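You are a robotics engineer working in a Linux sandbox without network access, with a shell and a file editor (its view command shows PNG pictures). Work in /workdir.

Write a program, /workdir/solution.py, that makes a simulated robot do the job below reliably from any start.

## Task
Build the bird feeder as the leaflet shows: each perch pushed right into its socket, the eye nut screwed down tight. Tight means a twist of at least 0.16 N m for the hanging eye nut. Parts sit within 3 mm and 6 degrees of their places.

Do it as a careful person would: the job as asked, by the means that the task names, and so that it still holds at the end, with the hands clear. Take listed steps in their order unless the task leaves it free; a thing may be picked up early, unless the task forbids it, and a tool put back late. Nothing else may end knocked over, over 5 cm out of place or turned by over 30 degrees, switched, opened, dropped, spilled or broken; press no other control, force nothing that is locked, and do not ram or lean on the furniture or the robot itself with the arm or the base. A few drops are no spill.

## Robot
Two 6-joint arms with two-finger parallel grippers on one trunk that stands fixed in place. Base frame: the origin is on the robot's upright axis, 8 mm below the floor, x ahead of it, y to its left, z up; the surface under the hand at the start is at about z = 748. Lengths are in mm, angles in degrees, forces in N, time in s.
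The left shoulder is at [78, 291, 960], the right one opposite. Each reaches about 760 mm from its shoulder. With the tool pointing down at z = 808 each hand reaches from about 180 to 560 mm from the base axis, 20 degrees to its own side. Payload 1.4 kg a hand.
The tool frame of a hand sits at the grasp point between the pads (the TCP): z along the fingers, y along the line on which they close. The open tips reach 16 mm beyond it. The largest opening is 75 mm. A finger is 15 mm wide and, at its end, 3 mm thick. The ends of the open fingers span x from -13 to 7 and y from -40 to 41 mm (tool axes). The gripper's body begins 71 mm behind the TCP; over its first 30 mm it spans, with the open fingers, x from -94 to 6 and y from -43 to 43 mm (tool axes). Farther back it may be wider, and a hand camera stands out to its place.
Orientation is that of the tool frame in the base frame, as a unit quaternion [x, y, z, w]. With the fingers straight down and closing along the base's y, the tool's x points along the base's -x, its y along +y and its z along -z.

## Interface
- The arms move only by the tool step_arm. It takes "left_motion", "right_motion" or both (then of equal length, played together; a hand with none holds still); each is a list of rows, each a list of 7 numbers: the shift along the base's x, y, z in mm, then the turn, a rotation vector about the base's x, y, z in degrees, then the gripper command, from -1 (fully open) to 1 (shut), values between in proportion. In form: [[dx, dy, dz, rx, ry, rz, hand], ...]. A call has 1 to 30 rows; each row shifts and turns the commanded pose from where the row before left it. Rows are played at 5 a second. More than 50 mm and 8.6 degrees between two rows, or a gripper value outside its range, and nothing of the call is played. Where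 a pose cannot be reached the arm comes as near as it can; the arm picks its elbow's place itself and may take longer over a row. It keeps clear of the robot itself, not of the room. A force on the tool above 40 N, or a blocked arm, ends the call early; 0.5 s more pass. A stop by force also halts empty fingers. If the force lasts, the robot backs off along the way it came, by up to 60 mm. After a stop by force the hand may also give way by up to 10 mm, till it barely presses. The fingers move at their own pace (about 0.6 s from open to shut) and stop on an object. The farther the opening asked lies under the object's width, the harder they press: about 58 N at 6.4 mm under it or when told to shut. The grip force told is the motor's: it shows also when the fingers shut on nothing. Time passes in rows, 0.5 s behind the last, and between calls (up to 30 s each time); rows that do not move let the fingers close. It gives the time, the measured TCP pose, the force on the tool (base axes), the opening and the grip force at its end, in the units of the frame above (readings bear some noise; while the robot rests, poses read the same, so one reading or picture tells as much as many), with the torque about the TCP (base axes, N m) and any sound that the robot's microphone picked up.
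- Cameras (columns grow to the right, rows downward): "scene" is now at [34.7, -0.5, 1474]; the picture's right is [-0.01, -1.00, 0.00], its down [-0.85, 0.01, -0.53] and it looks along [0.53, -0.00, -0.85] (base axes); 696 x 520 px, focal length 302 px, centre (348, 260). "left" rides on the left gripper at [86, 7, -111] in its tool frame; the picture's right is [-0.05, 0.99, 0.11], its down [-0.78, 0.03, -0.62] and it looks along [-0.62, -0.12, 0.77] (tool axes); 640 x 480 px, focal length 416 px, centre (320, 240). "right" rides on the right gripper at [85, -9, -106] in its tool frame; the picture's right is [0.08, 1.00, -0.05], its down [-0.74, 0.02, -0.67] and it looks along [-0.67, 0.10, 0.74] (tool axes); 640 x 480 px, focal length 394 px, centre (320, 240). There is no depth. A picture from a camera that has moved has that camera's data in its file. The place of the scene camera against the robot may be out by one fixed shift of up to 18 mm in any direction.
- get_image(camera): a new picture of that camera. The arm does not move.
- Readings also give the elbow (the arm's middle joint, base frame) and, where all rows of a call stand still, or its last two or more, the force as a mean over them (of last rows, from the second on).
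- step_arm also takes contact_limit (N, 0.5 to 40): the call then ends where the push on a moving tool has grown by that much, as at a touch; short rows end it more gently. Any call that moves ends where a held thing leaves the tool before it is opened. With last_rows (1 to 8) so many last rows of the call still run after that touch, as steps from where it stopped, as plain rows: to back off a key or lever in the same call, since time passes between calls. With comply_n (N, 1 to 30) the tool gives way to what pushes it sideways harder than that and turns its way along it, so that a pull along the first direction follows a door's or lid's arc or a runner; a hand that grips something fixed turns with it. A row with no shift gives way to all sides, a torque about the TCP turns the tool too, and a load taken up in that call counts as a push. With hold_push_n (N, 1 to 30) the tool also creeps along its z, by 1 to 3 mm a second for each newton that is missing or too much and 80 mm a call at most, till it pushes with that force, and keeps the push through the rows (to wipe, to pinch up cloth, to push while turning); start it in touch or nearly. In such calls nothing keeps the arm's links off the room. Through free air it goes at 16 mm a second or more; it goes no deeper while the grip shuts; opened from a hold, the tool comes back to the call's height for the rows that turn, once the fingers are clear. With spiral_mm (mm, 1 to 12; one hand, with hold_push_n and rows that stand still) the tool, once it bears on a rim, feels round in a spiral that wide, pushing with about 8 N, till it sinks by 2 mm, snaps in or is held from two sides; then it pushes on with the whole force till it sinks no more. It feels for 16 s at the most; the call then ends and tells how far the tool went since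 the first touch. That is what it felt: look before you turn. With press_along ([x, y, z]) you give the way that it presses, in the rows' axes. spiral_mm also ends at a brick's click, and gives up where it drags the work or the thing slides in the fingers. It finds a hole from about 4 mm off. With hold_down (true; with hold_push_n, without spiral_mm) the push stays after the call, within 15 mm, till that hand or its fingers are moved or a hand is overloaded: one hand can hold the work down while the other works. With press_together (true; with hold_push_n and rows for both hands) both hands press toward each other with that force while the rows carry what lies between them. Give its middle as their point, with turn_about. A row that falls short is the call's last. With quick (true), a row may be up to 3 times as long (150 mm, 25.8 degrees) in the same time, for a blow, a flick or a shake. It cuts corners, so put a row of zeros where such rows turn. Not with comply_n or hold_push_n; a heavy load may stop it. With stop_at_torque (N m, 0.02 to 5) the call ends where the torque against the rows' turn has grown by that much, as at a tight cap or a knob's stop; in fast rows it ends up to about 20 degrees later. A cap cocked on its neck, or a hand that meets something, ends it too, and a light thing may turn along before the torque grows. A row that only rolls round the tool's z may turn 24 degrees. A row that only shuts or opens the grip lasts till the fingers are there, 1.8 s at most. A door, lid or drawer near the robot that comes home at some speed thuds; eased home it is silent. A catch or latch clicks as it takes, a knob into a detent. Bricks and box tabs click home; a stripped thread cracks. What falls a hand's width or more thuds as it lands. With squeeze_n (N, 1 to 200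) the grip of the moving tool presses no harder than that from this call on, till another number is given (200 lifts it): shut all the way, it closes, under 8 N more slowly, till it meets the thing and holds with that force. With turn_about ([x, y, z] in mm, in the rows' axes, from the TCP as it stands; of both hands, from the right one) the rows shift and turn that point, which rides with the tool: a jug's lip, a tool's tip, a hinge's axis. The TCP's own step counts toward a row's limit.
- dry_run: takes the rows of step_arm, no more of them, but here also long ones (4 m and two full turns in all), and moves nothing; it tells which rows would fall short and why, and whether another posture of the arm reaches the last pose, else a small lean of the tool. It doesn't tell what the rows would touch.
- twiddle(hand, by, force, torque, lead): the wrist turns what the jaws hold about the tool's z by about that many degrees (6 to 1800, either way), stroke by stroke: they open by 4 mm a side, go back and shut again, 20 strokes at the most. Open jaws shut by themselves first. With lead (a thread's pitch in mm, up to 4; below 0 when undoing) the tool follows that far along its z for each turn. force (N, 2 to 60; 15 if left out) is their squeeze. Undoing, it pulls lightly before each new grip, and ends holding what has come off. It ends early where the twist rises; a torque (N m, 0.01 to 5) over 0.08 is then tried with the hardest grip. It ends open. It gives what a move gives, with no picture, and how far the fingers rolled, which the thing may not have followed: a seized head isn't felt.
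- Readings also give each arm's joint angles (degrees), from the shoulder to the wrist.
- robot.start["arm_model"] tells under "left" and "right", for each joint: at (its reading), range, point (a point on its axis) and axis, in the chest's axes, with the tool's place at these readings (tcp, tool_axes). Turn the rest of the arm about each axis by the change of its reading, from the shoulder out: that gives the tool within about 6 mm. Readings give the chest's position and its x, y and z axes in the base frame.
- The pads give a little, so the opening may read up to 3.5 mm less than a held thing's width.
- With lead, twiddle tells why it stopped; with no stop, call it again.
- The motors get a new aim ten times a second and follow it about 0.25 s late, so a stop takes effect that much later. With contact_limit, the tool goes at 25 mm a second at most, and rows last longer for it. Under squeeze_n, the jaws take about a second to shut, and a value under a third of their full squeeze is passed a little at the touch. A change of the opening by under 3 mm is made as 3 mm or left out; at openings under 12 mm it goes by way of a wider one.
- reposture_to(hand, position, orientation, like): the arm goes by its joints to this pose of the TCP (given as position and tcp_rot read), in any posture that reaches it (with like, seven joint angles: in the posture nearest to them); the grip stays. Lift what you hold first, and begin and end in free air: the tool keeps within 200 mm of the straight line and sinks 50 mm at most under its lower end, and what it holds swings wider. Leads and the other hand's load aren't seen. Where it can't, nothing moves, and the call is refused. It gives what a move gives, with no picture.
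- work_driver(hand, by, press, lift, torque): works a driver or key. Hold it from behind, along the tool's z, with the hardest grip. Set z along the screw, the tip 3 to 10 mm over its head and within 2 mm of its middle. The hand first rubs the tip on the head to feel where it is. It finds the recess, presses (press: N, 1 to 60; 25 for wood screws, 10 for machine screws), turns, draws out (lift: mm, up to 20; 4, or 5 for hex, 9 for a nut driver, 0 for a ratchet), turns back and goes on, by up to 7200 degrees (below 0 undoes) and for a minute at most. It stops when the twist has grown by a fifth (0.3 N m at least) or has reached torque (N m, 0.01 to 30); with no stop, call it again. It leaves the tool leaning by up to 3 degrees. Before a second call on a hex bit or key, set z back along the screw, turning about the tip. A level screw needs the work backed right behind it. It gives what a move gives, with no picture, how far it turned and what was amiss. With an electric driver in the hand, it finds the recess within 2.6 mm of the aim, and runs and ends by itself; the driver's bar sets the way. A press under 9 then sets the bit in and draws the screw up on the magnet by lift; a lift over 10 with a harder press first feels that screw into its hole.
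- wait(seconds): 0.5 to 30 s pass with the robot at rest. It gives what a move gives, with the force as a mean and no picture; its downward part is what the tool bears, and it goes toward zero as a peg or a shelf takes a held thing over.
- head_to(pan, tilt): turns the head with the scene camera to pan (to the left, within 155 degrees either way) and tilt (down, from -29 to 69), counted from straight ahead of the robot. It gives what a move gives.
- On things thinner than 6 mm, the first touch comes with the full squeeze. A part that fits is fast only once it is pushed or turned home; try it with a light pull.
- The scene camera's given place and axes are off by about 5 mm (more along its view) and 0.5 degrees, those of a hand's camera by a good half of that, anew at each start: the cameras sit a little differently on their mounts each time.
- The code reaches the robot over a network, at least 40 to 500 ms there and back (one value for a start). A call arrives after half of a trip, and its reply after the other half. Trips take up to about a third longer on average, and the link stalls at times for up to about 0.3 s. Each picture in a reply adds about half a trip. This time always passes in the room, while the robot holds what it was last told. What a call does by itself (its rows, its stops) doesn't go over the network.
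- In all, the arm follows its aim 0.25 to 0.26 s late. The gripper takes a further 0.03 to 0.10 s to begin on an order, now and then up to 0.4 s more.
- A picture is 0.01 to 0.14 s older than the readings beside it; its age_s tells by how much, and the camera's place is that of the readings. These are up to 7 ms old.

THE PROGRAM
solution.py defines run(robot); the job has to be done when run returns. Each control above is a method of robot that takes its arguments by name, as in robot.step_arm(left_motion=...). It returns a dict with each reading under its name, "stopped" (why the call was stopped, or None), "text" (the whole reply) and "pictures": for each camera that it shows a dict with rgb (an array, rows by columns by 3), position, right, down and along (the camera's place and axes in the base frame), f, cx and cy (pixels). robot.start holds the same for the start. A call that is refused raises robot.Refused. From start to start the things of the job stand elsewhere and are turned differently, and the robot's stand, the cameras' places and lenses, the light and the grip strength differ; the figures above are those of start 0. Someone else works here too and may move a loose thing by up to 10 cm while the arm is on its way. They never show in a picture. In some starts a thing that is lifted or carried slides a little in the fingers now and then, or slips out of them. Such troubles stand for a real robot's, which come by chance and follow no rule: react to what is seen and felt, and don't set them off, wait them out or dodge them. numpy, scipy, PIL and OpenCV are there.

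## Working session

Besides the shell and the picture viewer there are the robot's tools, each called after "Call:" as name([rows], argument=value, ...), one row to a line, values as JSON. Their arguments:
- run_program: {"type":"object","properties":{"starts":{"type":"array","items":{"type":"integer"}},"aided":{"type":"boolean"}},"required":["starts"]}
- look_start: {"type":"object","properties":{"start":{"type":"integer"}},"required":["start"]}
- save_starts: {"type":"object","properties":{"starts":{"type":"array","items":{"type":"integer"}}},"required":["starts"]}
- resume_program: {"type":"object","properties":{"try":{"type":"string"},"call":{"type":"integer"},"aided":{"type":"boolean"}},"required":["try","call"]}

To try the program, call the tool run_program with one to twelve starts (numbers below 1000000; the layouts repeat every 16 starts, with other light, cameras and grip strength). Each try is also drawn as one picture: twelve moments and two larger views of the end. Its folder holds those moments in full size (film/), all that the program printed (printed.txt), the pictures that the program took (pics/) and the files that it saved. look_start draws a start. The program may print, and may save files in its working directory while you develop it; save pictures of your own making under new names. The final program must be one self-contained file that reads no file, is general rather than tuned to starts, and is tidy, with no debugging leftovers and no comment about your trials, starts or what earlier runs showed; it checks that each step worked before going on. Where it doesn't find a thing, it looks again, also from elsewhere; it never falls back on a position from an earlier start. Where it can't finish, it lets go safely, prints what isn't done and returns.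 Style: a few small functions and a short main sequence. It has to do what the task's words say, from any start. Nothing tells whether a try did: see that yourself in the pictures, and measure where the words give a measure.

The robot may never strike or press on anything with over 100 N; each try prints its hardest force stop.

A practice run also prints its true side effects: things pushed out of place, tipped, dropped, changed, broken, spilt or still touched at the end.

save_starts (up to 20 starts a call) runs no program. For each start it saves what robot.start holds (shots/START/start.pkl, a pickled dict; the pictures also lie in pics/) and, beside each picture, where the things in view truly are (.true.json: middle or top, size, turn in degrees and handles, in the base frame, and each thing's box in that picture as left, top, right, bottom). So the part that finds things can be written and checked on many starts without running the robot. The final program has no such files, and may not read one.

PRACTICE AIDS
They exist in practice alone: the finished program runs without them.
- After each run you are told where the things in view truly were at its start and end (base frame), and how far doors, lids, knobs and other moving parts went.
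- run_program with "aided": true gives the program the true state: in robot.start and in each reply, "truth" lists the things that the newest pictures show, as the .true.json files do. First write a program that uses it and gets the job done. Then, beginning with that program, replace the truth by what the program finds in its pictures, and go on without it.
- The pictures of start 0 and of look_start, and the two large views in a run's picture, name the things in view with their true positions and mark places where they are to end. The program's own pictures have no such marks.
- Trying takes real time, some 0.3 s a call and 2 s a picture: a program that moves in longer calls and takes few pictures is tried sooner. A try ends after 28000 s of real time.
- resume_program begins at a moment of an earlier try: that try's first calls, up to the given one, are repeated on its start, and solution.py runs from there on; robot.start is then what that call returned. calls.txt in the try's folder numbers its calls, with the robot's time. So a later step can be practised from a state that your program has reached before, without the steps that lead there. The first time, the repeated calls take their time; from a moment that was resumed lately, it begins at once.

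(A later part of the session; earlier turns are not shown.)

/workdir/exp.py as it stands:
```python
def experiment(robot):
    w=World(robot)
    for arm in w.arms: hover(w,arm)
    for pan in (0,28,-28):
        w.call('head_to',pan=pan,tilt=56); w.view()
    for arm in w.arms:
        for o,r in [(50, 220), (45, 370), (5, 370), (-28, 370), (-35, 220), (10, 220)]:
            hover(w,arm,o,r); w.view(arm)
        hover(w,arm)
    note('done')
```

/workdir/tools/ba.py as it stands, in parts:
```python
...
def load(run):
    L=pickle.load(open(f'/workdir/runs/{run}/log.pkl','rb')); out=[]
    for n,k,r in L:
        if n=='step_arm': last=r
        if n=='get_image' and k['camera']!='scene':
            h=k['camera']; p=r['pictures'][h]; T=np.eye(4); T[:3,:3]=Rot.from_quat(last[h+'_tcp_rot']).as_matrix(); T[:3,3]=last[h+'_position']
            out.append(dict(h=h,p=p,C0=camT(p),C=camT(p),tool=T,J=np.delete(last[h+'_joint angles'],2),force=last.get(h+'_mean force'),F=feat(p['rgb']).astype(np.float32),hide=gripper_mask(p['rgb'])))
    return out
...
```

```bash
cd /workdir; cat src/g_motion.py src/h_handling.py src/i_stack.py
```

```text
# ---------------------------------------------------------------- moving

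def obstacles(world, arm, ignore=()):
    """Points on everything that an arm has to keep clear of."""
    other = world.other(arm)
    clouds = [part.cloud() for part in world.parts if part is not arm.load and part not in ignore]
    if other not in ignore:
        clouds += [apply(frame, hull.cloud) for hull, frame in other.pieces(other.joints, other.opening)]
    return np.vstack(clouds + [world.fixtures])


def clearance(world, arm, joints, points, opening=None, loaded=True):
    """The least distance of an arm from the points and the table, for each row of joint angles."""
    pieces = arm.pieces(joints, arm.opening if opening is None else opening)
    if arm.load and loaded:
        pieces.append((LOADS[arm.load.kind], pieces[4][1] @ arm.load.local()))
    gaps = [np.minimum(hull.distance(frames, points), apply(frames, hull.corners)[..., 2].min(1) - world.level)
            for hull, frames in pieces]
    return np.min(gaps, 0)


def joint_line(start, goal, step=2.5):
    return np.linspace(start, goal, int(abs((goal - start) * (1, 1, 1, 0.6, 0.5, 0.4)).max() / step) + 2)


def find_path(world, arm, goal, margin=25):
    """Joint waypoints to the goal that keep a margin, as far as both ends allow it."""
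    points, ends = obstacles(world, arm), np.array([arm.joints, goal])
    tight = np.minimum(clearance(world, arm, ends, points) - 3, margin)

    def free(start, end):
        line = joint_line(start, end)
        needed = np.minimum((tight + 0.8 * abs(line[:, None] - ends).max(2)).min(1), margin)
        return (clearance(world, arm, line, points) >= needed).all()

    if free(*ends):
        return [arm.joints, goal]
    trees = [[[end]] for end in ends]
    for attempt in range(400):
        near, far = trees[attempt % 2], trees[1 - attempt % 2]
        route = near[world.rng.integers(len(near))] if attempt > 20 else near[0]
        lean = np.array([0, -12, 0, 0, 0, 0]) + 0.2 * (far[0][0] - route[-1])
        via = np.clip(route[-1] + lean + world.rng.normal(size=6) * (10, 12, 15, 15, 12, 12), *JOINT_LIMITS)
        if free(route[-1], via):
            near.append(route + [via])
            for rest in sorted(far, key=lambda rest: norm(rest[-1] - via))[:2]:
                if free(via, rest[-1]):
                    path = near[-1] + rest[::-1]
                    for i in range(len(path) - 2, 0, -1):
                        if free(path[i - 1], path[i + 1]):
                            del path[i]
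                    return path[::-1] if attempt % 2 else path
    raise Trouble(f"no free way for the {arm.name} arm")


def rows_for(arm, commands):
    """Rows for step_arm that lead the arm's aim through these joint commands."""
    aims = np.concatenate([[arm.aim], link_frames(arm.mount, commands)[-1]])
    return np.c_[difference(aims[1:], aims[:-1]), np.full(len(commands), 1 - 2 * arm.grip / WIDE_OPEN)]


def play(world, commands, **options):
    """Plays rows of joint commands, for one arm or for both, and tells whether all were played."""
    rows = np.array([rows_for(arm, joints) for arm, joints in commands.items()])
    splits = np.maximum(norm(rows[..., :3], axis=2) / 49, norm(rows[..., 3:6], axis=2) / 8.5).max(0).astype(int) + 1
    rows[..., :6] /= splits[:, None]
    rows = np.repeat(rows, splits, 1)
    for first in range(0, rows.shape[1], 30):
        motions = {arm.name + "_motion": own[first:first + 30].tolist() for arm, own in zip(commands, rows)}
        reply = world.call("step_arm", **motions, **options)
        if reply["stopped"] or "out of reach" in reply["text"]:
            note("STOPPED", reply["text"])
            for arm in commands:
                arm.aim = arm.reading(reply)
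                arm.lag.fade(arm.lag.local, 2 * Lag.LOCAL, 0)
            return False
    for arm, joints in commands.items():
        arm.aim = link_frames(arm.mount, joints[-1])[-1]
    return True


def paced(arm, line, pace, turn):
    """Thins a dense line of joint angles out to rows of at most that shift and turn, which start and end gently."""
    tools = link_frames(arm.mount, line)[-1]
    steps = difference(tools[1:], tools[:-1])
    progress = np.r_[0, np.cumsum(np.maximum(norm(steps[:, :3], axis=1) / pace, norm(steps[:, 3:], axis=1) / turn))]
    count = int(progress[-1] + 2)
    speeds = np.minimum(np.minimum(np.arange(count), np.arange(count)[::-1]) + 1, 2)
    where = np.cumsum(speeds) / speeds.sum() * progress[-1]
    return np.transpose([np.interp(where, progress, angles) for angles in line.T])


def follow(world, arm, legs, noise=None, force=0):
    """Leads the joints along legs of rows, ahead of them by their lag. With noise given, the lag is learnt anew."""
    starts = [arm.joints] + [leg[-1] for leg in legs]
    sides = [np.clip((leg[-1] - start) / 0.15, -1, 1) for leg, start in zip(legs, starts)]
    commands = np.vstack([leg + arm.lag.predict(leg, side) + yielding(leg, force) for leg, side in zip(legs, sides)])
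    played = play(world, {arm: commands})
    if played and noise:
        slid = abs(starts[-1] - starts[-2]) > 0.3
        arm.lag.learn(arm.joints, sides[-1], commands[-1] - arm.joints, np.where(slid, noise, 50))
    return played


def travel(world, arm, goal):
    """Goes through free air to these joint angles."""
    path = find_path(world, arm, goal)
    legs = [paced(arm, joint_line(start, end), 40, 8) for start, end in zip(path, path[1:])]
    if not follow(world, arm, legs, 2):
        raise Trouble(f"the {arm.name} arm was stopped on its way")


def glide(world, arm, *tools, pace=12, free=True, force=0):
    """Goes straight through true tool poses, at one pace (mm a row) or at one for each. free: nothing is touched."""
    start, joints, legs = arm.pose(), arm.joints, []
    for tool, step in zip(tools, np.broadcast_to(pace, len(tools))):
        way = difference(tool, start)
        shares = np.linspace(0, 1, int(norm(way) / 30) + 2)[1:, None]
        line = np.vstack([joints, arm.solve(nudged(np.array([start] * len(shares)), shares * way))[0]])
        rows = paced(arm, line, step, 5)
        legs += np.array_split(rows, min(len(shares), len(rows)))
        start, joints = tool, line[-1]
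    return follow(world, arm, legs, free, force)


def sweep(world, arm, tools, free=True, force=0):
    """Plays true tool poses, one a row."""
    return follow(world, arm, list(arm.solve(tools)[0][:, None]), free, force)


def jog(world, arm, step, rows=2, free=True):
    """Turns some joints by a small step, while the others stay stuck by their friction."""
    step = step + (arm.slack + BACKLASH * np.sign(step)) * (step != 0)
    return follow(world, arm, [arm.joints + np.outer(np.arange(1, rows + 1) / rows, step)], free)


def set_jaws(world, arm, opening, **options):
    arm.grip = opening
    play(world, {arm: joint_angles(arm.mount, np.array([arm.aim] * 2))[0]}, **options)


def hover(world, arm, outward=95, radius=220):
    """Takes a hand above everything on the table; by default off to its side, where it hides nothing."""
    heading = outward if arm.name == "left" else -outward
    tool = arm.mount @ spin(Z, heading) @ pose((radius, 0, 105)) @ aimed(0, 20)
    travel(world, arm, joint_angles(arm.mount, tool)[0])


SIGHT = 24


def viewpoints(world, arm, target, distances, elevations, points, margin=25):
    """Free joint angles from which the hand's camera sees the target, with their headings and elevations."""
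    heading, distance, elevation = grid(np.arange(-130, 131, 10), distances, elevations)
    sight = spin(Y, -SIGHT)[:3, 2]
    tools = pose(target) @ aimed(heading, 90 - SIGHT - elevation) @ slide(sight, -distance) @ pose(-origin(arm.camera_mount))
    joints, room = arm.solve(tools)
    keep = room > 5
    if keep.any():
        keep[keep] = clearance(world, arm, joints[keep], points, WIDE_OPEN) > margin
    return joints[keep], heading[keep], distance[keep], elevation[keep]


def body_cloud(arm, tools):
    """Points on the arm for each of the tool poses."""
    pieces = arm.pieces(arm.solve(np.array(tools))[0], WIDE_OPEN)
    return thinned(np.vstack([apply(frames, hull.cloud).reshape(-1, 3) for hull, frames in pieces]), 20)


def ease(world, arm, stages, points, opening, loaded=False):
    """How roomy each candidate is through all its stages (tool poses): above zero it can be done."""
    joints, room = zip(*(arm.solve(tools) for tools in stages))
    score = np.minimum(np.min(room, 0) - 3, 12)
    for stage in joints:
        good = score > 0
        if good.any():
            score[good] = np.minimum(score[good], clearance(world, arm, stage[good], points, opening, loaded))
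    return score + 0.02 * np.minimum(np.min(room, 0), 40) * (score > 0)


def in_sight(eyes, target, points):
    """Which of the eyes see the target past all the points."""
    rays = unit(eyes - target)[:, None] * np.arange(14, 170, 5)[:, None]
    return cKDTree(points).query(target + rays, distance_upper_bound=6.5)[0].min(1) > 6.5


def stand_by(world, arm, target, plans):
    """Takes the idle arm out of the way of the other's planned poses, to where it sees the target from the side."""
    worker, parts = world.other(arm), obstacles(world, arm, [world.other(arm)])
    points = np.vstack([obstacles(world, arm), body_cloud(worker, plans)])
    joints, heading, distance, elevation = viewpoints(world, arm, target, (190, 240, 300, 390), (5, 20, 35), points)
    if len(joints):
        eyes = origin(arm.links(joints)[-1] @ arm.camera_mount)
        across = abs(np.sin((heading - azimuth(plans[-1][:3, 2])) * RAD))
        scores = across / distance * (1 - abs(elevation - 15) / 200) * (0.1 + in_sight(eyes, target, parts))
        for i in np.argsort(-scores)[:3]:
            try:
                note("stand by", heading[i], distance[i], elevation[i], scores[i] * 200)
                return travel(world, arm, joints[i])
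            except Trouble:
                continue
    hover(world, arm)


# ---------------------------------------------------------------- taking and placing parts

HEADINGS = np.arange(-180, 180, 10)
# Height of the fingertips, how deep the fingers reach past the part's axis, and the width between the jaws.
GRIPS = {"cone": (20.5, 11, 15), "ring": (30, 15, 58), "tube": (28, 15, 58), "lid": (13.5, 10, 18),
         "roof": (23, 11, 23), "nut": (3.5, 8, 20), "perch": (0, 0, 8)}
IN_HAND = (2, 2, 2, 3, 3, 3)
NUDGE = (1.5, 1.5, 0, 0, 0, 0)
SQUEEZE = 25


def backed(tools, length):
    return tools @ slide(Z, -length)


def raised(tools, height):
    return slide(Z, height) @ tools


def crossing(heading, pitch, height, depth):
    """Tool poses whose fingers cross a part's z axis at this height and end so deep behind it."""
    return slide(Z, height) @ aimed(heading, pitch) @ slide(Z, depth - 16)


def grips_on(world, kind, heading, pitch):
    """Tool poses in a part's frame."""
    height, depth, _ = GRIPS[kind]
    lowest = 0 if kind == "nut" else depth * np.cos(pitch * RAD) + 5.5 * abs(np.sin(pitch * RAD))
    return crossing(heading, pitch, height * world.scale + lowest, depth)


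def carrying_grips(world, kind):
    """The grips by which a part can be carried from one place on the table to another."""
    if kind == "nut":
        grips = grips_on(world, kind, -90, np.arange(60, 156, 12))
        return np.vstack([grips, grips @ spin(Z, 180)])
    headings = HEADINGS[abs(wrap(HEADINGS, 180)) <= 60] if kind == "ring" else HEADINGS[::2]
    return grips_on(world, kind, *grid(headings, np.array([0, 20, 40, 50, 58])))


def open_width(part):
    return min(GRIPS[part.kind][2] + 20, WIDE_OPEN)


def taking_ease(world, arm, part, place, grips):
    tools, points = place @ grips, obstacles(world, arm, [part, world.other(arm)])
    return ease(world, arm, [tools, backed(tools, 70), raised(tools, 45)], points, open_width(part))


def best_grip(world, part, place, wanted):
    """Score, arm and grip for taking a part from a place. wanted gives each arm's grips and their worth."""
    best = 0, None, None
    for arm, (grips, worth) in wanted.items():
        if len(grips):
            taking = taking_ease(world, arm, part, place, grips)
            score = np.minimum(taking, worth) + 0.1 * (taking + worth) * (np.minimum(taking, worth) > 0)
            if score.max() > best[0]:
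                best = score.max(), arm, grips[score.argmax()]
    return best


def free_places(world, part, count):
    """Some poses in which the part could lie on the table, well away from everything else."""
    spots = box(np.arange(240, 700, 10), np.arange(-500, 501, 10), [0])
    others = np.vstack([other.cloud() for other in world.parts if other is not part] + [world.fixtures])
    radius = np.ptp(CLOUDS[part.kind], axis=0).max() / 2
    gaps = cKDTree(others[:, :2]).query(spots[:, :2])[0] - radius
    spots = spots[(gaps > 22) & (world.area.distance(spots) < -radius / 2)]
    level = np.diag([1., 1, 1, 1])
    level[:3, :3], level[2, 3] = part.pose()[:3, :3], origin(part.pose())[2]
    if not len(spots):
        return []
    return pose(world.rng.choice(spots, count), np.outer(world.rng.uniform(0, 360, count), Z)) @ level


def relay(world, part, rating):
    """Carries a part to the place on the table that rating likes best."""
    grips = carrying_grips(world, part.kind)
    scores = {arm: taking_ease(world, arm, part, part.pose(), grips) for arm in world.arms}
    takers = {arm: (grips[score > 0], score[score > 0]) for arm, score in scores.items()}
    plans = []
    for place in free_places(world, part, 150):
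        score, arm, grip = best_grip(world, part, place, takers)
        if score > 0:
            plans.append((min(score + 5, rating(place)), arm, grip, place))
        if sum(plan[0] > 8 for plan in plans) > 3:
            break
    score, arm, grip, place = max(plans, key=lambda plan: plan[0], default=[0] * 4)
    if score <= 0:
        raise Trouble(f"there is no way to shift the {part.kind}")
    note("relay", part.kind, score, arm.name, origin(place), azimuth(place[:3, 0]), len(plans))
    stand_by(world, world.other(arm), origin(place), [part.pose() @ grip, backed(part.pose() @ grip, 70), place @ grip, backed(place @ grip, 70)])
    grasp(world, arm, part, grip)
    travel(world, arm, arm.solve(raised(place, 45) @ inv(part.local()))[0])
    glide(world, arm, raised(place, 10) @ inv(part.local()), raised(place, -1) @ inv(part.local()), pace=(12, 3))
    release(world, arm, world.table, place, part.resting(3))
    look(world, arm)


def fetch(world, part, wanted, prepare):
    """Gets a part into a hand by one of the wanted grips, by way of another place if need be."""
    for _ in range(3):
        score, arm, grip = best_grip(world, part, part.pose(), wanted)
        if score > 0:
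            note("fetch", part.kind, score, arm.name, azimuth((part.pose() @ grip)[:3, 2]), np.arccos(-grip[2, 2]) / RAD)
            prepare(arm, grip)
            grasp(world, arm, part, grip)
            return arm
        relay(world, part, lambda place: best_grip(world, part, place, wanted)[0])
    raise Trouble(f"the {part.kind} cannot be taken the right way")


def grasp(world, arm, part, grip):
    """Takes hold of a part and lifts it; grip is the tool's pose in the part's frame."""
    def goal():
        return part.pose() @ grip

    arm.grip = open_width(part)
    travel(world, arm, arm.solve(backed(goal(), 70))[0])
    look(world, arm)
    glide(world, arm, backed(goal(), 25))
    look(world, arm, [part])
    glide(world, arm, goal(), pace=6)
    note("grasp err", difference(goal(), arm.pose()))
    set_jaws(world, arm, 0, squeeze_n=SQUEEZE)
    note("grip", arm.opening, difference(goal(), arm.pose()))
    part.put(arm, part.pose(), IN_HAND)
    arm.load = part
    glide(world, arm, raised(arm.pose(), 45))
    found = look(world, arm, [arm.load])
    note("in hand", found[arm.load], difference(arm.load.pose(), arm.pose() @ arm.load.nominal))


def release(world, arm, parent, place, spread):
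    """Lets go of the load, which is then at about this place, and backs away."""
    set_jaws(world, arm, open_width(arm.load))
    arm.load.put(parent, place, spread)
    arm.load = None
    glide(world, arm, backed(arm.pose(), 70))


def watch(world, arm, parts):
    """Looks at the work with both hands."""
    arm.load.loosen(np.array(IN_HAND) / 5)
    return [look(world, eye, parts) for eye in (arm, world.other(arm))]


def line_up(world, arm, place, lead, way, tolerance, parts):
    """Hovers until one joint alone would bring the load's lead point to where it is at place().

    Slowly moving joints stick and jump. So only the wrist corrects, and only one joint makes the last
    stretch. Gives that joint's step for each mm along way, and the gap that is left."""
    fresh = False
    for attempt in range(24):
        point = apply(arm.load.pose(), lead)
        speeds, miss = levers(arm.links(arm.joints), point) * RAD, apply(place(), lead) - point
        joint = abs(unit(speeds[:3]) @ way).argmax()
        course, gap = speeds[joint] / (speeds[joint] @ way), miss @ way
        aside = np.eye(3) - np.outer(course, way)
        note("line up", joint, "gap", gap, aside @ miss, fresh)
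        if norm(aside @ miss) > 5 or not 2.5 < gap < 11:
            glide(world, arm, slide(course, -7) @ place() @ inv(arm.load.local()), pace=6)
            fresh = False
        elif norm(aside @ miss) > tolerance * (1 + attempt / 24):
            step = np.linalg.lstsq(np.vstack([aside @ speeds[3:].T, 0.4 * np.eye(3)]), np.r_[aside @ miss, 0, 0, 0])[0]
            moving = abs(step) >= min(0.15, abs(step).max())
            jog(world, arm, np.r_[0, 0, 0, moving * np.sign(step) * np.maximum(abs(step), 0.2)])
            fresh = False
        elif fresh:
            return np.eye(6)[joint] / (speeds[joint] @ way), gap
        else:
            watch(world, arm, parts)
            fresh = True
    raise Trouble(f"the {arm.load.kind} could not be lined up")


# ---------------------------------------------------------------- the stack on the rod

# The parts in the leaflet's order with the height of their foot, and where narrow bores begin over the foot.
SEATS = [("base", 0), ("cone", 3.9), ("ring", 4.7), ("tube", 55.9), ("ring", 99.3), ("tube", 150.5),
         ("lid", 192.8), ("roof", 199.3)]
BORES = {"cone": 0, "lid": 0, "roof": 19.9}


def seat_height(world, kind):
    return SEATS[len(world.stack)][1] * world.scale


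def on_rod(world, height, yaw):
    return pose(origin(world.stack[0].pose()) + height * Z, np.multiply.outer(yaw, Z))


def rod_stages(world, kind, yaw, grips):
    """Tool poses that bring a part from over the rod down to its seat."""
    heights = np.linspace(ROD_TOP * world.scale + 28 - BORES.get(kind, 0), seat_height(world, kind), 4)
    stages = [on_rod(world, height, yaw) @ grips for height in heights]
    return stages + [backed(stages[-1], 70)]


def plan_stacking(world, part, yaw):
    """The best arm, grip and final yaw for taking a part straight to the rod."""
    heading, pitch = grid(HEADINGS, PITCHES)
    grips = upright_grips(world, part.kind, heading, pitch)
    tools, best = part.pose() @ grips, (0, None, None, None)
    for arm in world.arms:
        points = obstacles(world, arm, [part, world.other(arm)])
        taking = ease(world, arm, [tools, backed(tools, 70), raised(tools, 45)], points, open_width(part))
        placing = ease(world, arm, rod_stages(world, part.kind, yaw, grips), points, open_width(part))
        if part.kind == "ring":
            taking[abs(wrap(heading, 180)) > 60] = -1
        taking, placing = (score.reshape(len(HEADINGS), -1) for score in (taking, placing))
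        for shift in (0, len(HEADINGS) // 2) if part.kind == "ring" else range(len(HEADINGS)):
            placed = np.roll(placing, -shift, 0)
            score = (np.minimum(taking, placed) + 0.1 * (taking + placed) * (np.minimum(taking, placed) > 0)).ravel()
            if score.max() > best[0]:
                best = score.max(), arm, grips[score.argmax()], yaw + 10 * shift
    return best


def stack(world, part, yaw):
    base, below = world.stack[0], world.stack[-1]
    score, arm, grip, yaw = plan_stacking(world, part, yaw)
    note("plan", part.kind, score, arm.name, yaw, azimuth((part.pose() @ grip)[:3, 2]), np.arccos(-grip[2, 2]) / RAD)
    seat, bore = seat_height(world, part.kind), BORES.get(part.kind)
    stages = rod_stages(world, part.kind, yaw, grip)
    focus = base.point(0, 0, ROD_TOP - 10) if part.kind in BORES else origin(on_rod(world, seat + 15, 0))
    stand_by(world, world.other(arm), focus, [part.pose() @ grip, backed(part.pose() @ grip, 70)] + stages)
    grasp(world, arm, part, grip, open_width(part), 25)
    lift(world, arm)
    travel(world, arm, arm.solve(rod_stages(world, part.kind, yaw, inv(part.local()))[0])[0])
    if part.kind in BORES:
        line_up(world, arm, lambda: on_rod(world, (ROD_TOP - bore) * world.scale + 5, yaw), bore * Z, -Z, 0.55, [base, part])
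        glide(world, arm, on_rod(world, (ROD_TOP - bore) * world.scale - 8, yaw) @ inv(part.local()), pace=2)
        base.loosen(np.array(NUDGE) / 2)
        watch(world, arm, [base, part])
        note("threaded", origin(part.pose()) - base.point(0, 0, ROD_TOP - bore), world.robot.last[arm.name + "_contact_force"])
    else:
        glide(world, arm, on_rod(world, seat + 45, yaw) @ inv(part.local()), pace=15)
        line_up(world, arm, lambda: on_rod(world, seat + 12, yaw), 0 * Z, -Z, 0.9, [base, below, part])
    for dz in (6, 0, -3):
        glide(world, arm, on_rod(world, seat + dz, yaw) @ inv(part.local()), pace=8 if dz > 0 else 2)
        base.loosen(np.array(NUDGE) / 2); part.loosen((.5,.5,1.5,1,1,1))
        watch(world, arm, [base, below, part])
        note("seat", dz, origin(part.pose()) - origin(on_rod(world, seat, 0)), part.pose()[:3, 2], world.robot.last[arm.name + "_contact_force"], world.robot.last["text"][-80:])
    release(world, arm, open_width(part), base, on_rod(world, seat, yaw), (0.3, 0.3, 2, 1, 1, 3))
    base.loosen(NUDGE)
    world.stack.append(part)
    look(world, arm, world.stack), look(world, world.other(arm), world.stack)
    note("placed", difference(part.pose(), on_rod(world, seat, yaw)))
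```

```bash
cd /workdir; cat solution.py; cat tools/dev.py tools/mock.py tools/study.py tools/study2.py
```

```text
import sys; sys.dont_write_bytecode=True; sys.path.insert(0,'/workdir/tools')
def run(robot):
    import dev; S=dev.load(); ns=S.__dict__; ns['dev']=dev
    exec(compile(open('/workdir/exp.py').read(),'/workdir/exp.py','exec'),ns)
    try: ns['experiment'](dev.rig(S,robot))
    except Exception:
        import traceback; S.note(traceback.format_exc()); print(traceback.format_exc()[-600:])
"""development loader: executes src/*.py into one module 'sol' (picklable)"""
import sys,glob,types,pickle,os
def source(upto='z'):
    return ''.join(open(f).read() for f in sorted(glob.glob('/workdir/src/[a-z]_*.py')) if os.path.basename(f)[0]<=upto)
def load():
    m=types.ModuleType('sol'); sys.modules['sol']=m; m.trace=lambda *a:None; m.note=lambda *a,**k:None
    for f in sorted(glob.glob('/workdir/src/[a-z]_*.py')): exec(compile(open(f).read(),f,'exec'),m.__dict__)
    return m
KIND={'feeder base':'base','seed cone':'cone','port ring':'ring','seed tube':'tube','tube lid':'lid','rain roof':'roof','wooden perch':'perch','hanging eye nut':'nut'}
ORDER=['base','roof','ring','lid','cone','tube','nut','perch']
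def things(start):
    import json; seen={}
    for c in('scene','left','right'):
        for t in json.load(open(f'/workdir/shots/{start}/pics/000_{c}.true.json'))['things']: seen[t['name'],tuple(t['centre'])]=t
    return list(seen.values())
def seed(S,w,th,noise=0,sig=3):
    import numpy as np
    base=[t for t in th if t['name']=='feeder base'][0]; s=base['size'][2]/247; z0=base['foot_top_z'][0]; dz=w.level-z0
    for k in ORDER:
        for t in th:
            if KIND.get(t['name'])!=k: continue
            c=np.array(t['centre'],float)+[*w.rng.normal(size=2)*noise,dz]; sp=[sig,sig,.05,.02,.02,0]
            T=S.pose([*c[:2],w.level],(0,0,t['yaw']))
            if k=='ring': sp[5]=5
            if k=='perch': T=S.pose(c,(0,0,t['yaw'])); sp=[sig,sig,1.5,0,.5,4]
            if k=='nut': T=S.pose(c,(0,0,t['yaw']))@S.spin(S.X,106)@S.slide(S.Z,-22*s); sp=[sig,1,sig,3,6,3]
            w.parts.append(S.Part(w,k,T,sp))
def overlay(S,view,part,rows,im=None,k=2):
    import cv2,numpy as np
    if im is None:
        im=view.rgb.copy(); e=cv2.morphologyEx(np.isfinite(view.robot_depth).astype(np.uint8),cv2.MORPH_GRADIENT,np.ones((2,2),np.uint8)); im[e>0]=(255,128,0)
        im=cv2.resize(im,None,fx=k,fy=k,interpolation=cv2.INTER_CUBIC)
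    if part is not None and len(rows):
        px,n,_=view.outline(part,rows); d,t=view.match(px,n,2)
        for u,a,b in zip(px,d,t): cv2.circle(im,tuple(np.rint((u+.5)*k-.5).astype(int)),1,(0,255,255) if abs(a)<1 and b>.3 else (255,0,255),-1)
    return im
class Spy:
    """wraps the robot: numbers calls, logs replies"""
    def __init__(s,robot,n0=0): s.r=robot; s.start=robot.start; s.Refused=robot.Refused; s.n=n0; s.last=robot.start; s.t=0; s.truth={}
    def __getattr__(s,name):
        def f(**k):
            r=getattr(s.r,name)(**k); s.n+=1
            if 'left_position' in r: s.last=r; s.t=r.get('t',0)
            s.any=r
            with open('log.pkl','ab') as fh: pickle.dump((s.n,name,k,{a:(b if a!='pictures' else {c:{x:y for x,y in p.items() if x!='rgb'} for c,p in b.items()}) for a,b in r.items()}),fh)
            return r
        return f
def rig(S,robot,draw=True):
    import numpy as np,cv2,time
    np.set_printoptions(suppress=True,linewidth=200,precision=2)
    spy=Spy(robot); t0=time.time()
    def note(*a):
        with open('notes.txt','a') as fh: print(f'[{spy.n} t{spy.t:.0f} w{time.time()-t0:.0f}]',*[round(float(x),2) if isinstance(x,(float,np.floating)) else x for x in a],file=fh)
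    cur={}
    def trace(view,part,rows,share,sur):
        cur.setdefault('txt',[]).append(f'{part.kind}:{share:.2f}/{sur:.0f}')
        if draw: cur['im']=overlay(S,view,part,rows,cur.get('im'))
    look0=S.look
    def look(w,arm,*a,**k):
        cur.clear(); r=look0(w,arm,*a,**k); note('  look',arm.name if arm else 'scene',' '.join(cur.get('txt',[])))
        if 'im' in cur: cv2.imwrite(f'o{spy.n:04d}.jpg',cur['im'][...,::-1],[1,85])
        return r
    S.note,S.trace,S.look=note,trace,look
    return spy
def checkpoint(w,name,**extra):
    spy=w.robot; w.robot=None
    with open(f'ck_{name}.pkl','wb') as fh: pickle.dump((w,spy.n,extra),fh)
    w.robot=spy; sys.modules['sol'].note('CHECKPOINT',name,'call',spy.n)
def restore(spy,path):
    w,n,extra=pickle.load(open(path,'rb')); w.robot=spy; spy.n=n
    for a in w.arms:
        if not hasattr(a,'lag'): a.lag=sys.modules['sol'].Lag()
    return w,extra
"""kinematic stand-in for the robot; python tools/mock.py [start] runs exp.py against it"""
import sys,pickle,os,numpy as np; sys.path.insert(0,'/workdir/tools')
import dev
from scipy.spatial.transform import Rotation
class Mock:
    class Refused(Exception): pass
    def __init__(s,S,start): s.S=S; s.start=pickle.load(open(f'/workdir/shots/{start}/start.pkl','rb')); s.w=None; s.t=0; s.q={}
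    def reply(s):
        r=dict(s.start,t=s.t,stopped=None,text='t',pictures={})
        for a in s.w.arms:
            T=s.S.link_frames(a.mount,s.q.get(a.name,a.joints))[-1]; r[a.name+'_position']=T[:3,3].tolist(); r[a.name+'_tcp_rot']=Rotation.from_matrix(T[:3,:3]).as_quat().tolist(); r[a.name+'_grip_width']=a.grip if a.grip>0 else s.width(a)
        return r
    def width(s,a):
        p=a.load or min(s.w.parts,key=lambda p:np.linalg.norm(p.cloud()-a.pose()[:3,3],axis=1).min())
        return dict(base=6,perch=7,nut=19,cone=14,ring=57,tube=57,lid=17,roof=22)[p.kind]
    def step_arm(s,**k):
        S=s.S
        for a in s.w.arms:
            rows=k.get(a.name+'_motion')
            if not rows: continue
            rows=np.array(rows); assert len(rows)<=30 and np.linalg.norm(rows[:,:3],axis=1).max()<50 and np.linalg.norm(rows[:,3:6],axis=1).max()<8.6
            T=s.aims.setdefault(a.name,a.aim); q=s.q.get(a.name,a.joints)
            for row in rows:
                T=S.nudged(T,row[:6]); c=S.joint_angles(a.mount,T)[0]
                q=np.clip(q,c-a.lag.predict(q,np.ones(6)),c-a.lag.predict(q,-np.ones(6)))
            s.aims[a.name]=T; s.q[a.name]=q
        s.t+=len(k.get('left_motion') or k['right_motion'])*.2+.7; return s.reply()
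    aims=None
    def wait(s,**k): return s.reply()
    def head_to(s,**k): return s.reply()
    def get_image(s,camera):
        p=dict(s.start['pictures'][camera]); s.t+=.3
        for a in s.w.arms:
            if a.name==camera:
                T=s.S.link_frames(a.mount,a.joints)[-1]@a.camera_mount; p.update(position=T[:3,3],right=T[:3,0],down=T[:3,1],along=T[:3,2])
        return dict(s.reply(),pictures={camera:p})
def setup(start,quiet=False):
    S=dev.load(); m=Mock(S,start); m.aims={}; S.dev=dev
    call=S.World.call; view=S.World.view
    def c(w,*a,**k): m.w=w; return call(w,*a,**k)
    def v(w,*a,**k): m.w=w; return view(w,*a,**k)
    S.World.call,S.World.view=c,v; S.fit=lambda *a,**k:True
    os.makedirs('/workdir/tmp/mock',exist_ok=True); os.chdir('/workdir/tmp/mock')
    for f in ('notes.txt','log.pkl'):
        if os.path.exists(f): os.remove(f)
    return S,m
if __name__=='__main__':
    S,m=setup(int(sys.argv[1]) if len(sys.argv)>1 else 3)
    dev.checkpoint=lambda *a,**k:None
    exec(compile(open('/workdir/exp.py').read(),'/workdir/exp.py','exec'),S.__dict__)
    try: S.experiment(dev.rig(S,m,False))
    finally: print(''.join(l[:170].rstrip()+'\n' for l in open('notes.txt').readlines() if 'look' not in l)[-int(os.environ.get('N',1500)):])
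import sys,pickle,time; sys.path.insert(0,'/workdir/tools'); import dev,mock,numpy as np
np.set_printoptions(suppress=True,linewidth=220,precision=1)
def world(k):
    S,m=mock.setup(k); w=S.World(m); m.w=w; th=dev.things(k)
    b=[t for t in th if t['name']=='feeder base'][0]; w.belief.mean[w.growth]=b['size'][2]/247-1; w.belief.mean[w.table.index[2]]=b['foot_top_z'][0]-745
    dev.seed(S,w,th); rest=[t for t in th if t['name']=='perch rest'][0]
    w.fixtures=np.vstack([S.PLATFORM,S.apply(S.pose(rest['centre'],rest['yaw']*S.Z),S.box(np.linspace(-32,32,5),np.linspace(-78,78,11),[7]))])
    return S,w
if __name__=='__main__':
  for k in map(int,sys.argv[1:]):
    S,w=world(k); globals().update({a:b for a,b in S.__dict__.items() if not a.startswith('__')}); base=w.all('base')[0]; s=w.scale; w.stack=[base]
    print('==',k,origin(base.pose()),[round(norm((origin(base.pose())-origin(a.mount))[:2])) for a in w.arms])
    AZ=np.arange(-180,180,10)
    print('az     ',''.join(f'{a:<6}' for a in AZ[::3]))
    for loose in (0,1):
      pts=np.vstack([w.fixtures,base.cloud()]+[p.cloud() for p in w.parts if loose and p.kind in('tube','lid','roof','nut','perch')])
      for arm in w.arms:
        for name,betas,rhos in (('F1',(30,40),np.arange(-60,61,15)),('F2',(0,-10),(-60,-45,45,60))):
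          row=[]
          for az in AZ:
            ok=[]
            for h in (4.7,99.3):
              b,r=grid(betas,rhos); ring=on_rod(w,h*s,az); P=np.vstack([pts,apply(ring,CLOUDS['ring']*s)])
              g=(pose((-16*s,0,0))@aimed(0,b)@slide(Z,5.5-16)) if name=='F1' else pose((-16*s,0,0))@aimed(180,b)@slide(Z,5.5-16)
              seat=ring@pose((63.2*s,0,15.7*s))@spin(Z,180)@spin(X,r)
              st=[seat@g,seat@slide(X,-30)@g,raised(seat@slide(X,-30)@g,25),backed(seat@g,50)]
              ok.append((ease(w,arm,st,P,18)>0).sum())
            row.append(min(ok))
          print(loose,arm.name[0],name,''.join('. ' if v==0 else f'{min(v,9)} ' for v in row))
        h,p=grid(AZ,(40,48,56)); row=[]
        for z in (4.7,99.3):
            t=on_rod(w,z*s,0)@grips_on(w,'ring',h+180,p); row.append((ease(w,arm,[t,backed(t,70)],pts,75).reshape(36,3)>0).sum(1))
        print(loose,arm.name[0],'H ',''.join('. ' if v==0 else f'{v} ' for v in np.min(row,0)))
import sys; sys.path.insert(0,'/workdir/tools'); from study import *
def grips(fam,b): return pose((-16*s,0,0))@aimed(0 if fam==1 else 180,b)@slide(Z,5.5-16)
FAM={1:((30,40,48),np.arange(-75,76,15)),2:((0,-10,10),(-75,-60,-45,45,60,75))}
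def pickable(arm,fam,b):
    n=0
    for p in w.all('perch'):
        e,r=grid((0,180),(-30,-15,0,15,30)); t=p.pose()@spin(Z,e)@spin(X,r)@grips(fam,b)
        pts=np.vstack([PLATFORM]+[q.cloud() for q in w.all('perch') if q is not p])
        n+=(ease(w,arm,[t,backed(t,60),raised(t,40)],pts,20)>0).any()
    return n
def socket(c,az,arm,fam,ok):
    other=w.other(arm); res=[]
    for h in (4.7,99.3):
        ring=pose(c+h*s*Z,az*Z); rod=apply(pose(c),CLOUDS['base']*s); P=np.vstack([w.fixtures,rod,apply(ring,CLOUDS['ring']*s)])
        b,r=grid(*FAM[fam]); k=np.isin(b,ok); b,r=b[k],r[k]
        if not len(b): return 0
        g=grips(fam,b); seat=ring@pose((63.2*s,0,15.7*s))@spin(Z,180)@spin(X,r)
        st=[seat@g,seat@slide(X,-30)@g,raised(seat@slide(X,-30)@g,25),backed(seat@g,50)]
        sc=ease(w,arm,st,P,18)
        if sc.max()<=0: return 0
        key=(other.name,h,tuple(c))
        if key not in H:
            hh,p=grid(HEADINGS,(52,58,64)); t=pose(c+h*s*Z)@grips_on(w,'ring',hh,p); e=ease(w,other,[t,backed(t,70)],np.vstack([w.fixtures,rod]),75); H[key]=t[e>0],e[e>0]
        t,e=H[key]
        if not len(t): return 0
        best=0; q=other.solve(t)[0]
        for i in np.argsort(-sc)[:6]:
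            if sc[i]<=best: break
            cl=np.vstack([apply(f,hl.cloud).reshape(-1,3) for hl,f in arm.pieces(arm.solve(np.array([x[i] for x in st]))[0],18)]+[apply(seat[i]@slide(X,-d),CLOUDS['perch']) for d in (0,30)])
            best=max(best,min(sc[i],np.minimum(e,clearance(w,other,q,thinned(cl,8),58)).max()))
        res.append(best)
    return min(res)
for k in map(int,sys.argv[1:]):
    S,w=world(k); globals().update({a:b for a,b in S.__dict__.items() if not a.startswith('__')}); base=w.all('base')[0]; s=w.scale; H={}
    c=origin(base.pose()); print('==',k,c,[round(norm((c-origin(a.mount))[:2])) for a in w.arms],'az 90..260 | +180')
    for arm in w.arms:
        for fam in (1,2):
            n={b:pickable(arm,fam,b) for b in FAM[fam][0]}; ok=[b for b in n if n[b]>=2]
            row=[socket(c,az,arm,fam,ok) for az in np.arange(0,360,10)]
            f=lambda r:''.join('.' if v<=0 else str(min(int(v),9)) for v in r)
            print(arm.name[0],fam,f(row[:18]),f(row[18:]),list(map(int,n.values())))
```

```bash
cd /workdir; cat exp.py; ls tmp | head -80; ls runs; cat tools/ov.py tools/tab.py
```

```text
def experiment(robot):
    w=World(robot)
    for arm in w.arms: hover(w,arm)
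    for pan in (0,28,-28):
        w.call('head_to',pan=pan,tilt=56); w.view()
    for arm in w.arms:
        for o,r in [(50, 220), (45, 370), (5, 370), (-28, 370), (-35, 220), (10, 220)]:
            hover(w,arm,o,r); w.view(arm)
        hover(w,arm)
    note('done')
leaf.png
m.png
m0.png
m1.png
mock
o00.png
o01.png
o02.png
o03.png
o04.png
o05.png
o06.png
o07.png
o08.png
o09.png
o10.png
o11.png
o12.png
o13.png
o14.png
o15.png
o16.png
o17.png
o18.png
o19.png
o20.png
o21.png
o22.png
o23.png
o24.png
o25.png
o26.png
o27.png
o28.png
o29.png
o30.png
o31.png
o32.png
o33.png
o34.png
o35.png
o36.png
o37.png
o38.png
o39.png
o40.png
o41.png
o42.png
o43.png
pnp_007_start10.pkl
pnp_007_start3.pkl
s1.txt
s2.txt
sets.pkl
src_v1
src_v2
002_start1
003_start3
004_start3
005_start3
006_start3
007_start10
007_start3
007_start4
008_start3
010_start3
011_start3
012_start3
013_start3
014_start3
015_start3
016_start3
017_start3
017_start4
018_start3
019_start3
020_start3
021_start3
022_start3
023_start3
024_start3
025_start3
026_start3
027_start0
027_start1
027_start10
027_start11
027_start2
027_start3
027_start4
027_start5
027_start6
027_start7
027_start8
027_start9
import sys; sys.path.insert(0,'/workdir/tools'); from mont import mont
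from PIL import Image, ImageDraw
import numpy as np,glob,argparse
a=argparse.ArgumentParser(); a.add_argument('run'); a.add_argument('n',nargs='+',type=int); a.add_argument('-k',default='240,260,1040,960'); a.add_argument('-s',type=float,default=.75); a.add_argument('-c',type=int,default=3); a.add_argument('-raw',action='store_true'); a=a.parse_args()
d=glob.glob(f'/workdir/runs/{a.run}*')[0]; ims=[]
for n in a.n:
    f=f'{d}/o{n:04d}.jpg'
    if a.raw or not glob.glob(f):
        f=glob.glob(f'{d}/pics/{n:03d}_*.png')[0]; im=Image.open(f).convert('RGB'); im=im.resize((im.width*2,im.height*2),Image.BICUBIC)
    else: im=Image.open(f)
    if im.width==1280: im=im.rotate(180)
    im=im.crop(tuple(map(int,a.k.split(',')))); im=im.resize((int(im.width*a.s),int(im.height*a.s)),Image.LANCZOS); ImageDraw.Draw(im).text((4,4),str(n),fill=(255,0,255),font_size=20); ims.append(np.array(im))
mont(ims,'/workdir/tmp/m.png',a.c)
import json,pickle,sys,glob
for s in range(16):
    seen={}
    for c in ['scene','left','right']:
        for t in json.load(open(f'shots/{s}/pics/000_{c}.true.json'))['things']:
            seen[(t['name'],tuple(t['centre']))]=t
    d=pickle.load(open(f'shots/{s}/start.pkl','rb'))
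    print('==',s,d['left_position'],d['right_position'],d['head pan, tilt'])
    for k,t in sorted(seen.items()):
        if 'perch' in k[0] and 'rest' not in k[0]: continue
        print('  ',t['name'],[int(x) for x in t['centre']],[int(x) for x in t['size']],int(t['yaw']),t['tilt'])
```

```bash
cd /workdir; ls runs/027_start0 runs/026_start3; cat tools/plot.py tools/mont.py; python - <<'E'
import json
t=json.load(open('shots/2/pics/000_scene.true.json'))
for x in t['things']: print(x)
print([k for k in t])
E
```

```text
runs/026_start3:
calls.txt
ck_t0.pkl
ck_t1.pkl
ck_t2.pkl
film.png
log.pkl
notes.txt
o0494.jpg
o0509.jpg
o0522.jpg
printed.txt
solution.py

runs/027_start0:
calls.txt
film.png
log.pkl
notes.txt
printed.txt
solution.py
import numpy as np,cv2
COL=[(0,0,200),(200,0,0),(0,140,0),(0,140,220),(160,0,160),(0,0,0)]
def panel(series,title='',W=600,H=300,dots=True,lines=True):
    im=np.full((H,W,3),255,np.uint8); xs=np.concatenate([s[0] for s in series]); ys=np.concatenate([s[1] for s in series])
    x0,x1,y0,y1=xs.min(),xs.max()+1e-9,ys.min(),ys.max()+1e-9
    f=lambda x,y:np.c_[40+(np.asarray(x)-x0)/(x1-x0)*(W-50),H-20-(np.asarray(y)-y0)/(y1-y0)*(H-40)].round().astype(np.int32)
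    def ticks(a,b):
        st=10**np.floor(np.log10((b-a)/3)); st*=[m for m in (1,2,5,10) if (b-a)/st/m<9][0]; return np.arange(np.ceil(a/st)*st,b,st)
    for t in ticks(y0,y1): p=f([x0,x1],[t,t]); cv2.line(im,tuple(p[0]),tuple(p[1]),(220,)*3); cv2.putText(im,f'{t:.3g}' if abs(t)>1e-9 else '0',(0,p[0][1]+4),0,.4,(0,0,0))
    for t in ticks(x0,x1): p=f([t,t],[y0,y1]); cv2.line(im,tuple(p[0]),tuple(p[1]),(220,)*3); cv2.putText(im,f'{t:.4g}' if abs(t)>1e-9 else '0',(p[0][0]-8,H-5),0,.4,(0,0,0))
    for s,c in zip(series,COL*3):
        p=f(*s)
        if lines: cv2.polylines(im,[p],False,c,1,cv2.LINE_AA)
        if dots:
            for q in p: cv2.circle(im,tuple(q),2,c,-1)
    cv2.putText(im,title,(45,14),0,.5,(0,0,0)); return im
def sheet(ims,cols,path='/workdir/tmp/m.png'):
    while len(ims)%cols: ims.append(ims[0]*0+255)
    cv2.imwrite(path,np.vstack([np.hstack(ims[i:i+cols]) for i in range(0,len(ims),cols)]))
import sys
from PIL import Image, ImageDraw
def mont(files,out,cols=3,rot=False,scale=1.0,crop=None):
    ims=[]
    for f in files:
        im=Image.open(f).convert('RGB') if isinstance(f,str) else Image.fromarray(f)
        if crop: im=im.crop(crop)
        if rot and 'scene' not in str(f): im=im.rotate(180)
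        if scale!=1: im=im.resize((int(im.width*scale),int(im.height*scale)),Image.LANCZOS)
        if isinstance(f,str): ImageDraw.Draw(im).text((4,4),f.split('/')[-1],fill=(255,0,255))
        ims.append(im)
    w=max(i.width for i in ims);h=max(i.height for i in ims); cols=min(cols,len(ims))
    M=Image.new('RGB',(w*cols,h*((len(ims)+cols-1)//cols)))
    for i,im in enumerate(ims): M.paste(im,((i%cols)*w,(i//cols)*h))
    M.save(out)
if __name__=='__main__':
    import argparse
    a=argparse.ArgumentParser(); a.add_argument('f',nargs='+'); a.add_argument('-o',default='/workdir/tmp/m.png'); a.add_argument('-c',type=int,default=3); a.add_argument('-r',action='store_true'); a.add_argument('-s',type=float,default=1); a.add_argument('-k',default=None)
    a=a.parse_args(); mont(a.f,a.o,a.c,a.r,a.s,tuple(map(int,a.k.split(','))) if a.k else None)
{'name': 'feeder base', 'centre': [492.0, 113.0, 861.0], 'size': [138.0, 138.0, 244.0], 'yaw': 3.0, 'tilt': 0, 'foot_top_z': [739.0, 983.0], 'box': [321, 228, 364, 299]}
{'name': 'seed cone', 'centre': [430.0, 407.0, 757.0], 'size': [37.0, 37.0, 35.0], 'yaw': -165.0, 'tilt': 0, 'foot_top_z': [739.0, 774.0], 'box': [244, 277, 257, 290]}
{'name': 'port ring', 'centre': [544.0, 505.0, 768.0], 'size': [95.0, 56.0, 57.0], 'yaw': 66.0, 'tilt': 0, 'foot_top_z': [739.0, 797.0], 'box': [223, 240, 246, 259]}
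{'name': 'wooden perch', 'centre': [431.0, -48.0, 755.0], 'size': [69.0, 8.0, 8.0], 'yaw': 104.0, 'tilt': 0, 'foot_top_z': [751.0, 759.0], 'box': [379, 299, 402, 303]}
{'name': 'wooden perch', 'centre': [465.0, -30.0, 755.0], 'size': [69.0, 8.0, 8.0], 'yaw': 99.0, 'tilt': 0, 'foot_top_z': [751.0, 759.0], 'box': [375, 289, 397, 292]}
{'name': 'seed tube', 'centre': [367.0, 202.0, 764.0], 'size': [56.0, 56.0, 49.0], 'yaw': -98.0, 'tilt': 0, 'foot_top_z': [739.0, 789.0], 'box': [295, 294, 316, 319]}
{'name': 'port ring', 'centre': [575.0, 369.0, 768.0], 'size': [95.0, 56.0, 57.0], 'yaw': -57.0, 'tilt': 0, 'foot_top_z': [739.0, 797.0], 'box': [261, 236, 287, 257]}
{'name': 'wooden perch', 'centre': [498.0, -12.0, 754.0], 'size': [69.0, 8.0, 8.0], 'yaw': 88.0, 'tilt': 6, 'foot_top_z': [747.0, 761.0], 'box': [370, 278, 392, 284]}
{'name': 'wooden perch', 'centre': [537.0, -19.0, 755.0], 'size': [69.0, 8.0, 8.0], 'yaw': 99.0, 'tilt': 0, 'foot_top_z': [751.0, 759.0], 'box': [373, 270, 395, 273]}
{'name': 'seed tube', 'centre': [563.0, -261.0, 764.0], 'size': [56.0, 56.0, 49.0], 'yaw': -146.0, 'tilt': 0, 'foot_top_z': [739.0, 789.0]}
{'name': 'tube lid', 'centre': [471.0, 269.0, 751.0], 'size': [55.0, 55.0, 24.0], 'yaw': 9.0, 'tilt': 0, 'foot_top_z': [739.0, 763.0]}
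{'name': 'rain roof', 'centre': [638.0, -26.0, 757.0], 'size': [116.0, 116.0, 36.0], 'yaw': -87.0, 'tilt': 0, 'foot_top_z': [739.0, 775.0], 'box': [371, 238, 404, 265]}
{'name': 'hanging eye nut', 'centre': [574.0, -158.0, 747.0], 'size': [33.0, 20.0, 44.0], 'yaw': -18.0, 'tilt': 106, 'foot_top_z': [732.0, 763.0]}
{'name': 'perch rest', 'centre': [483.0, -28.0, 747.0], 'size': [57.0, 152.0, 14.0], 'yaw': -81.0, 'tilt': 0, 'foot_top_z': [739.0, 754.0], 'box': [375, 267, 397, 310]}
['time_s', 'things']
```

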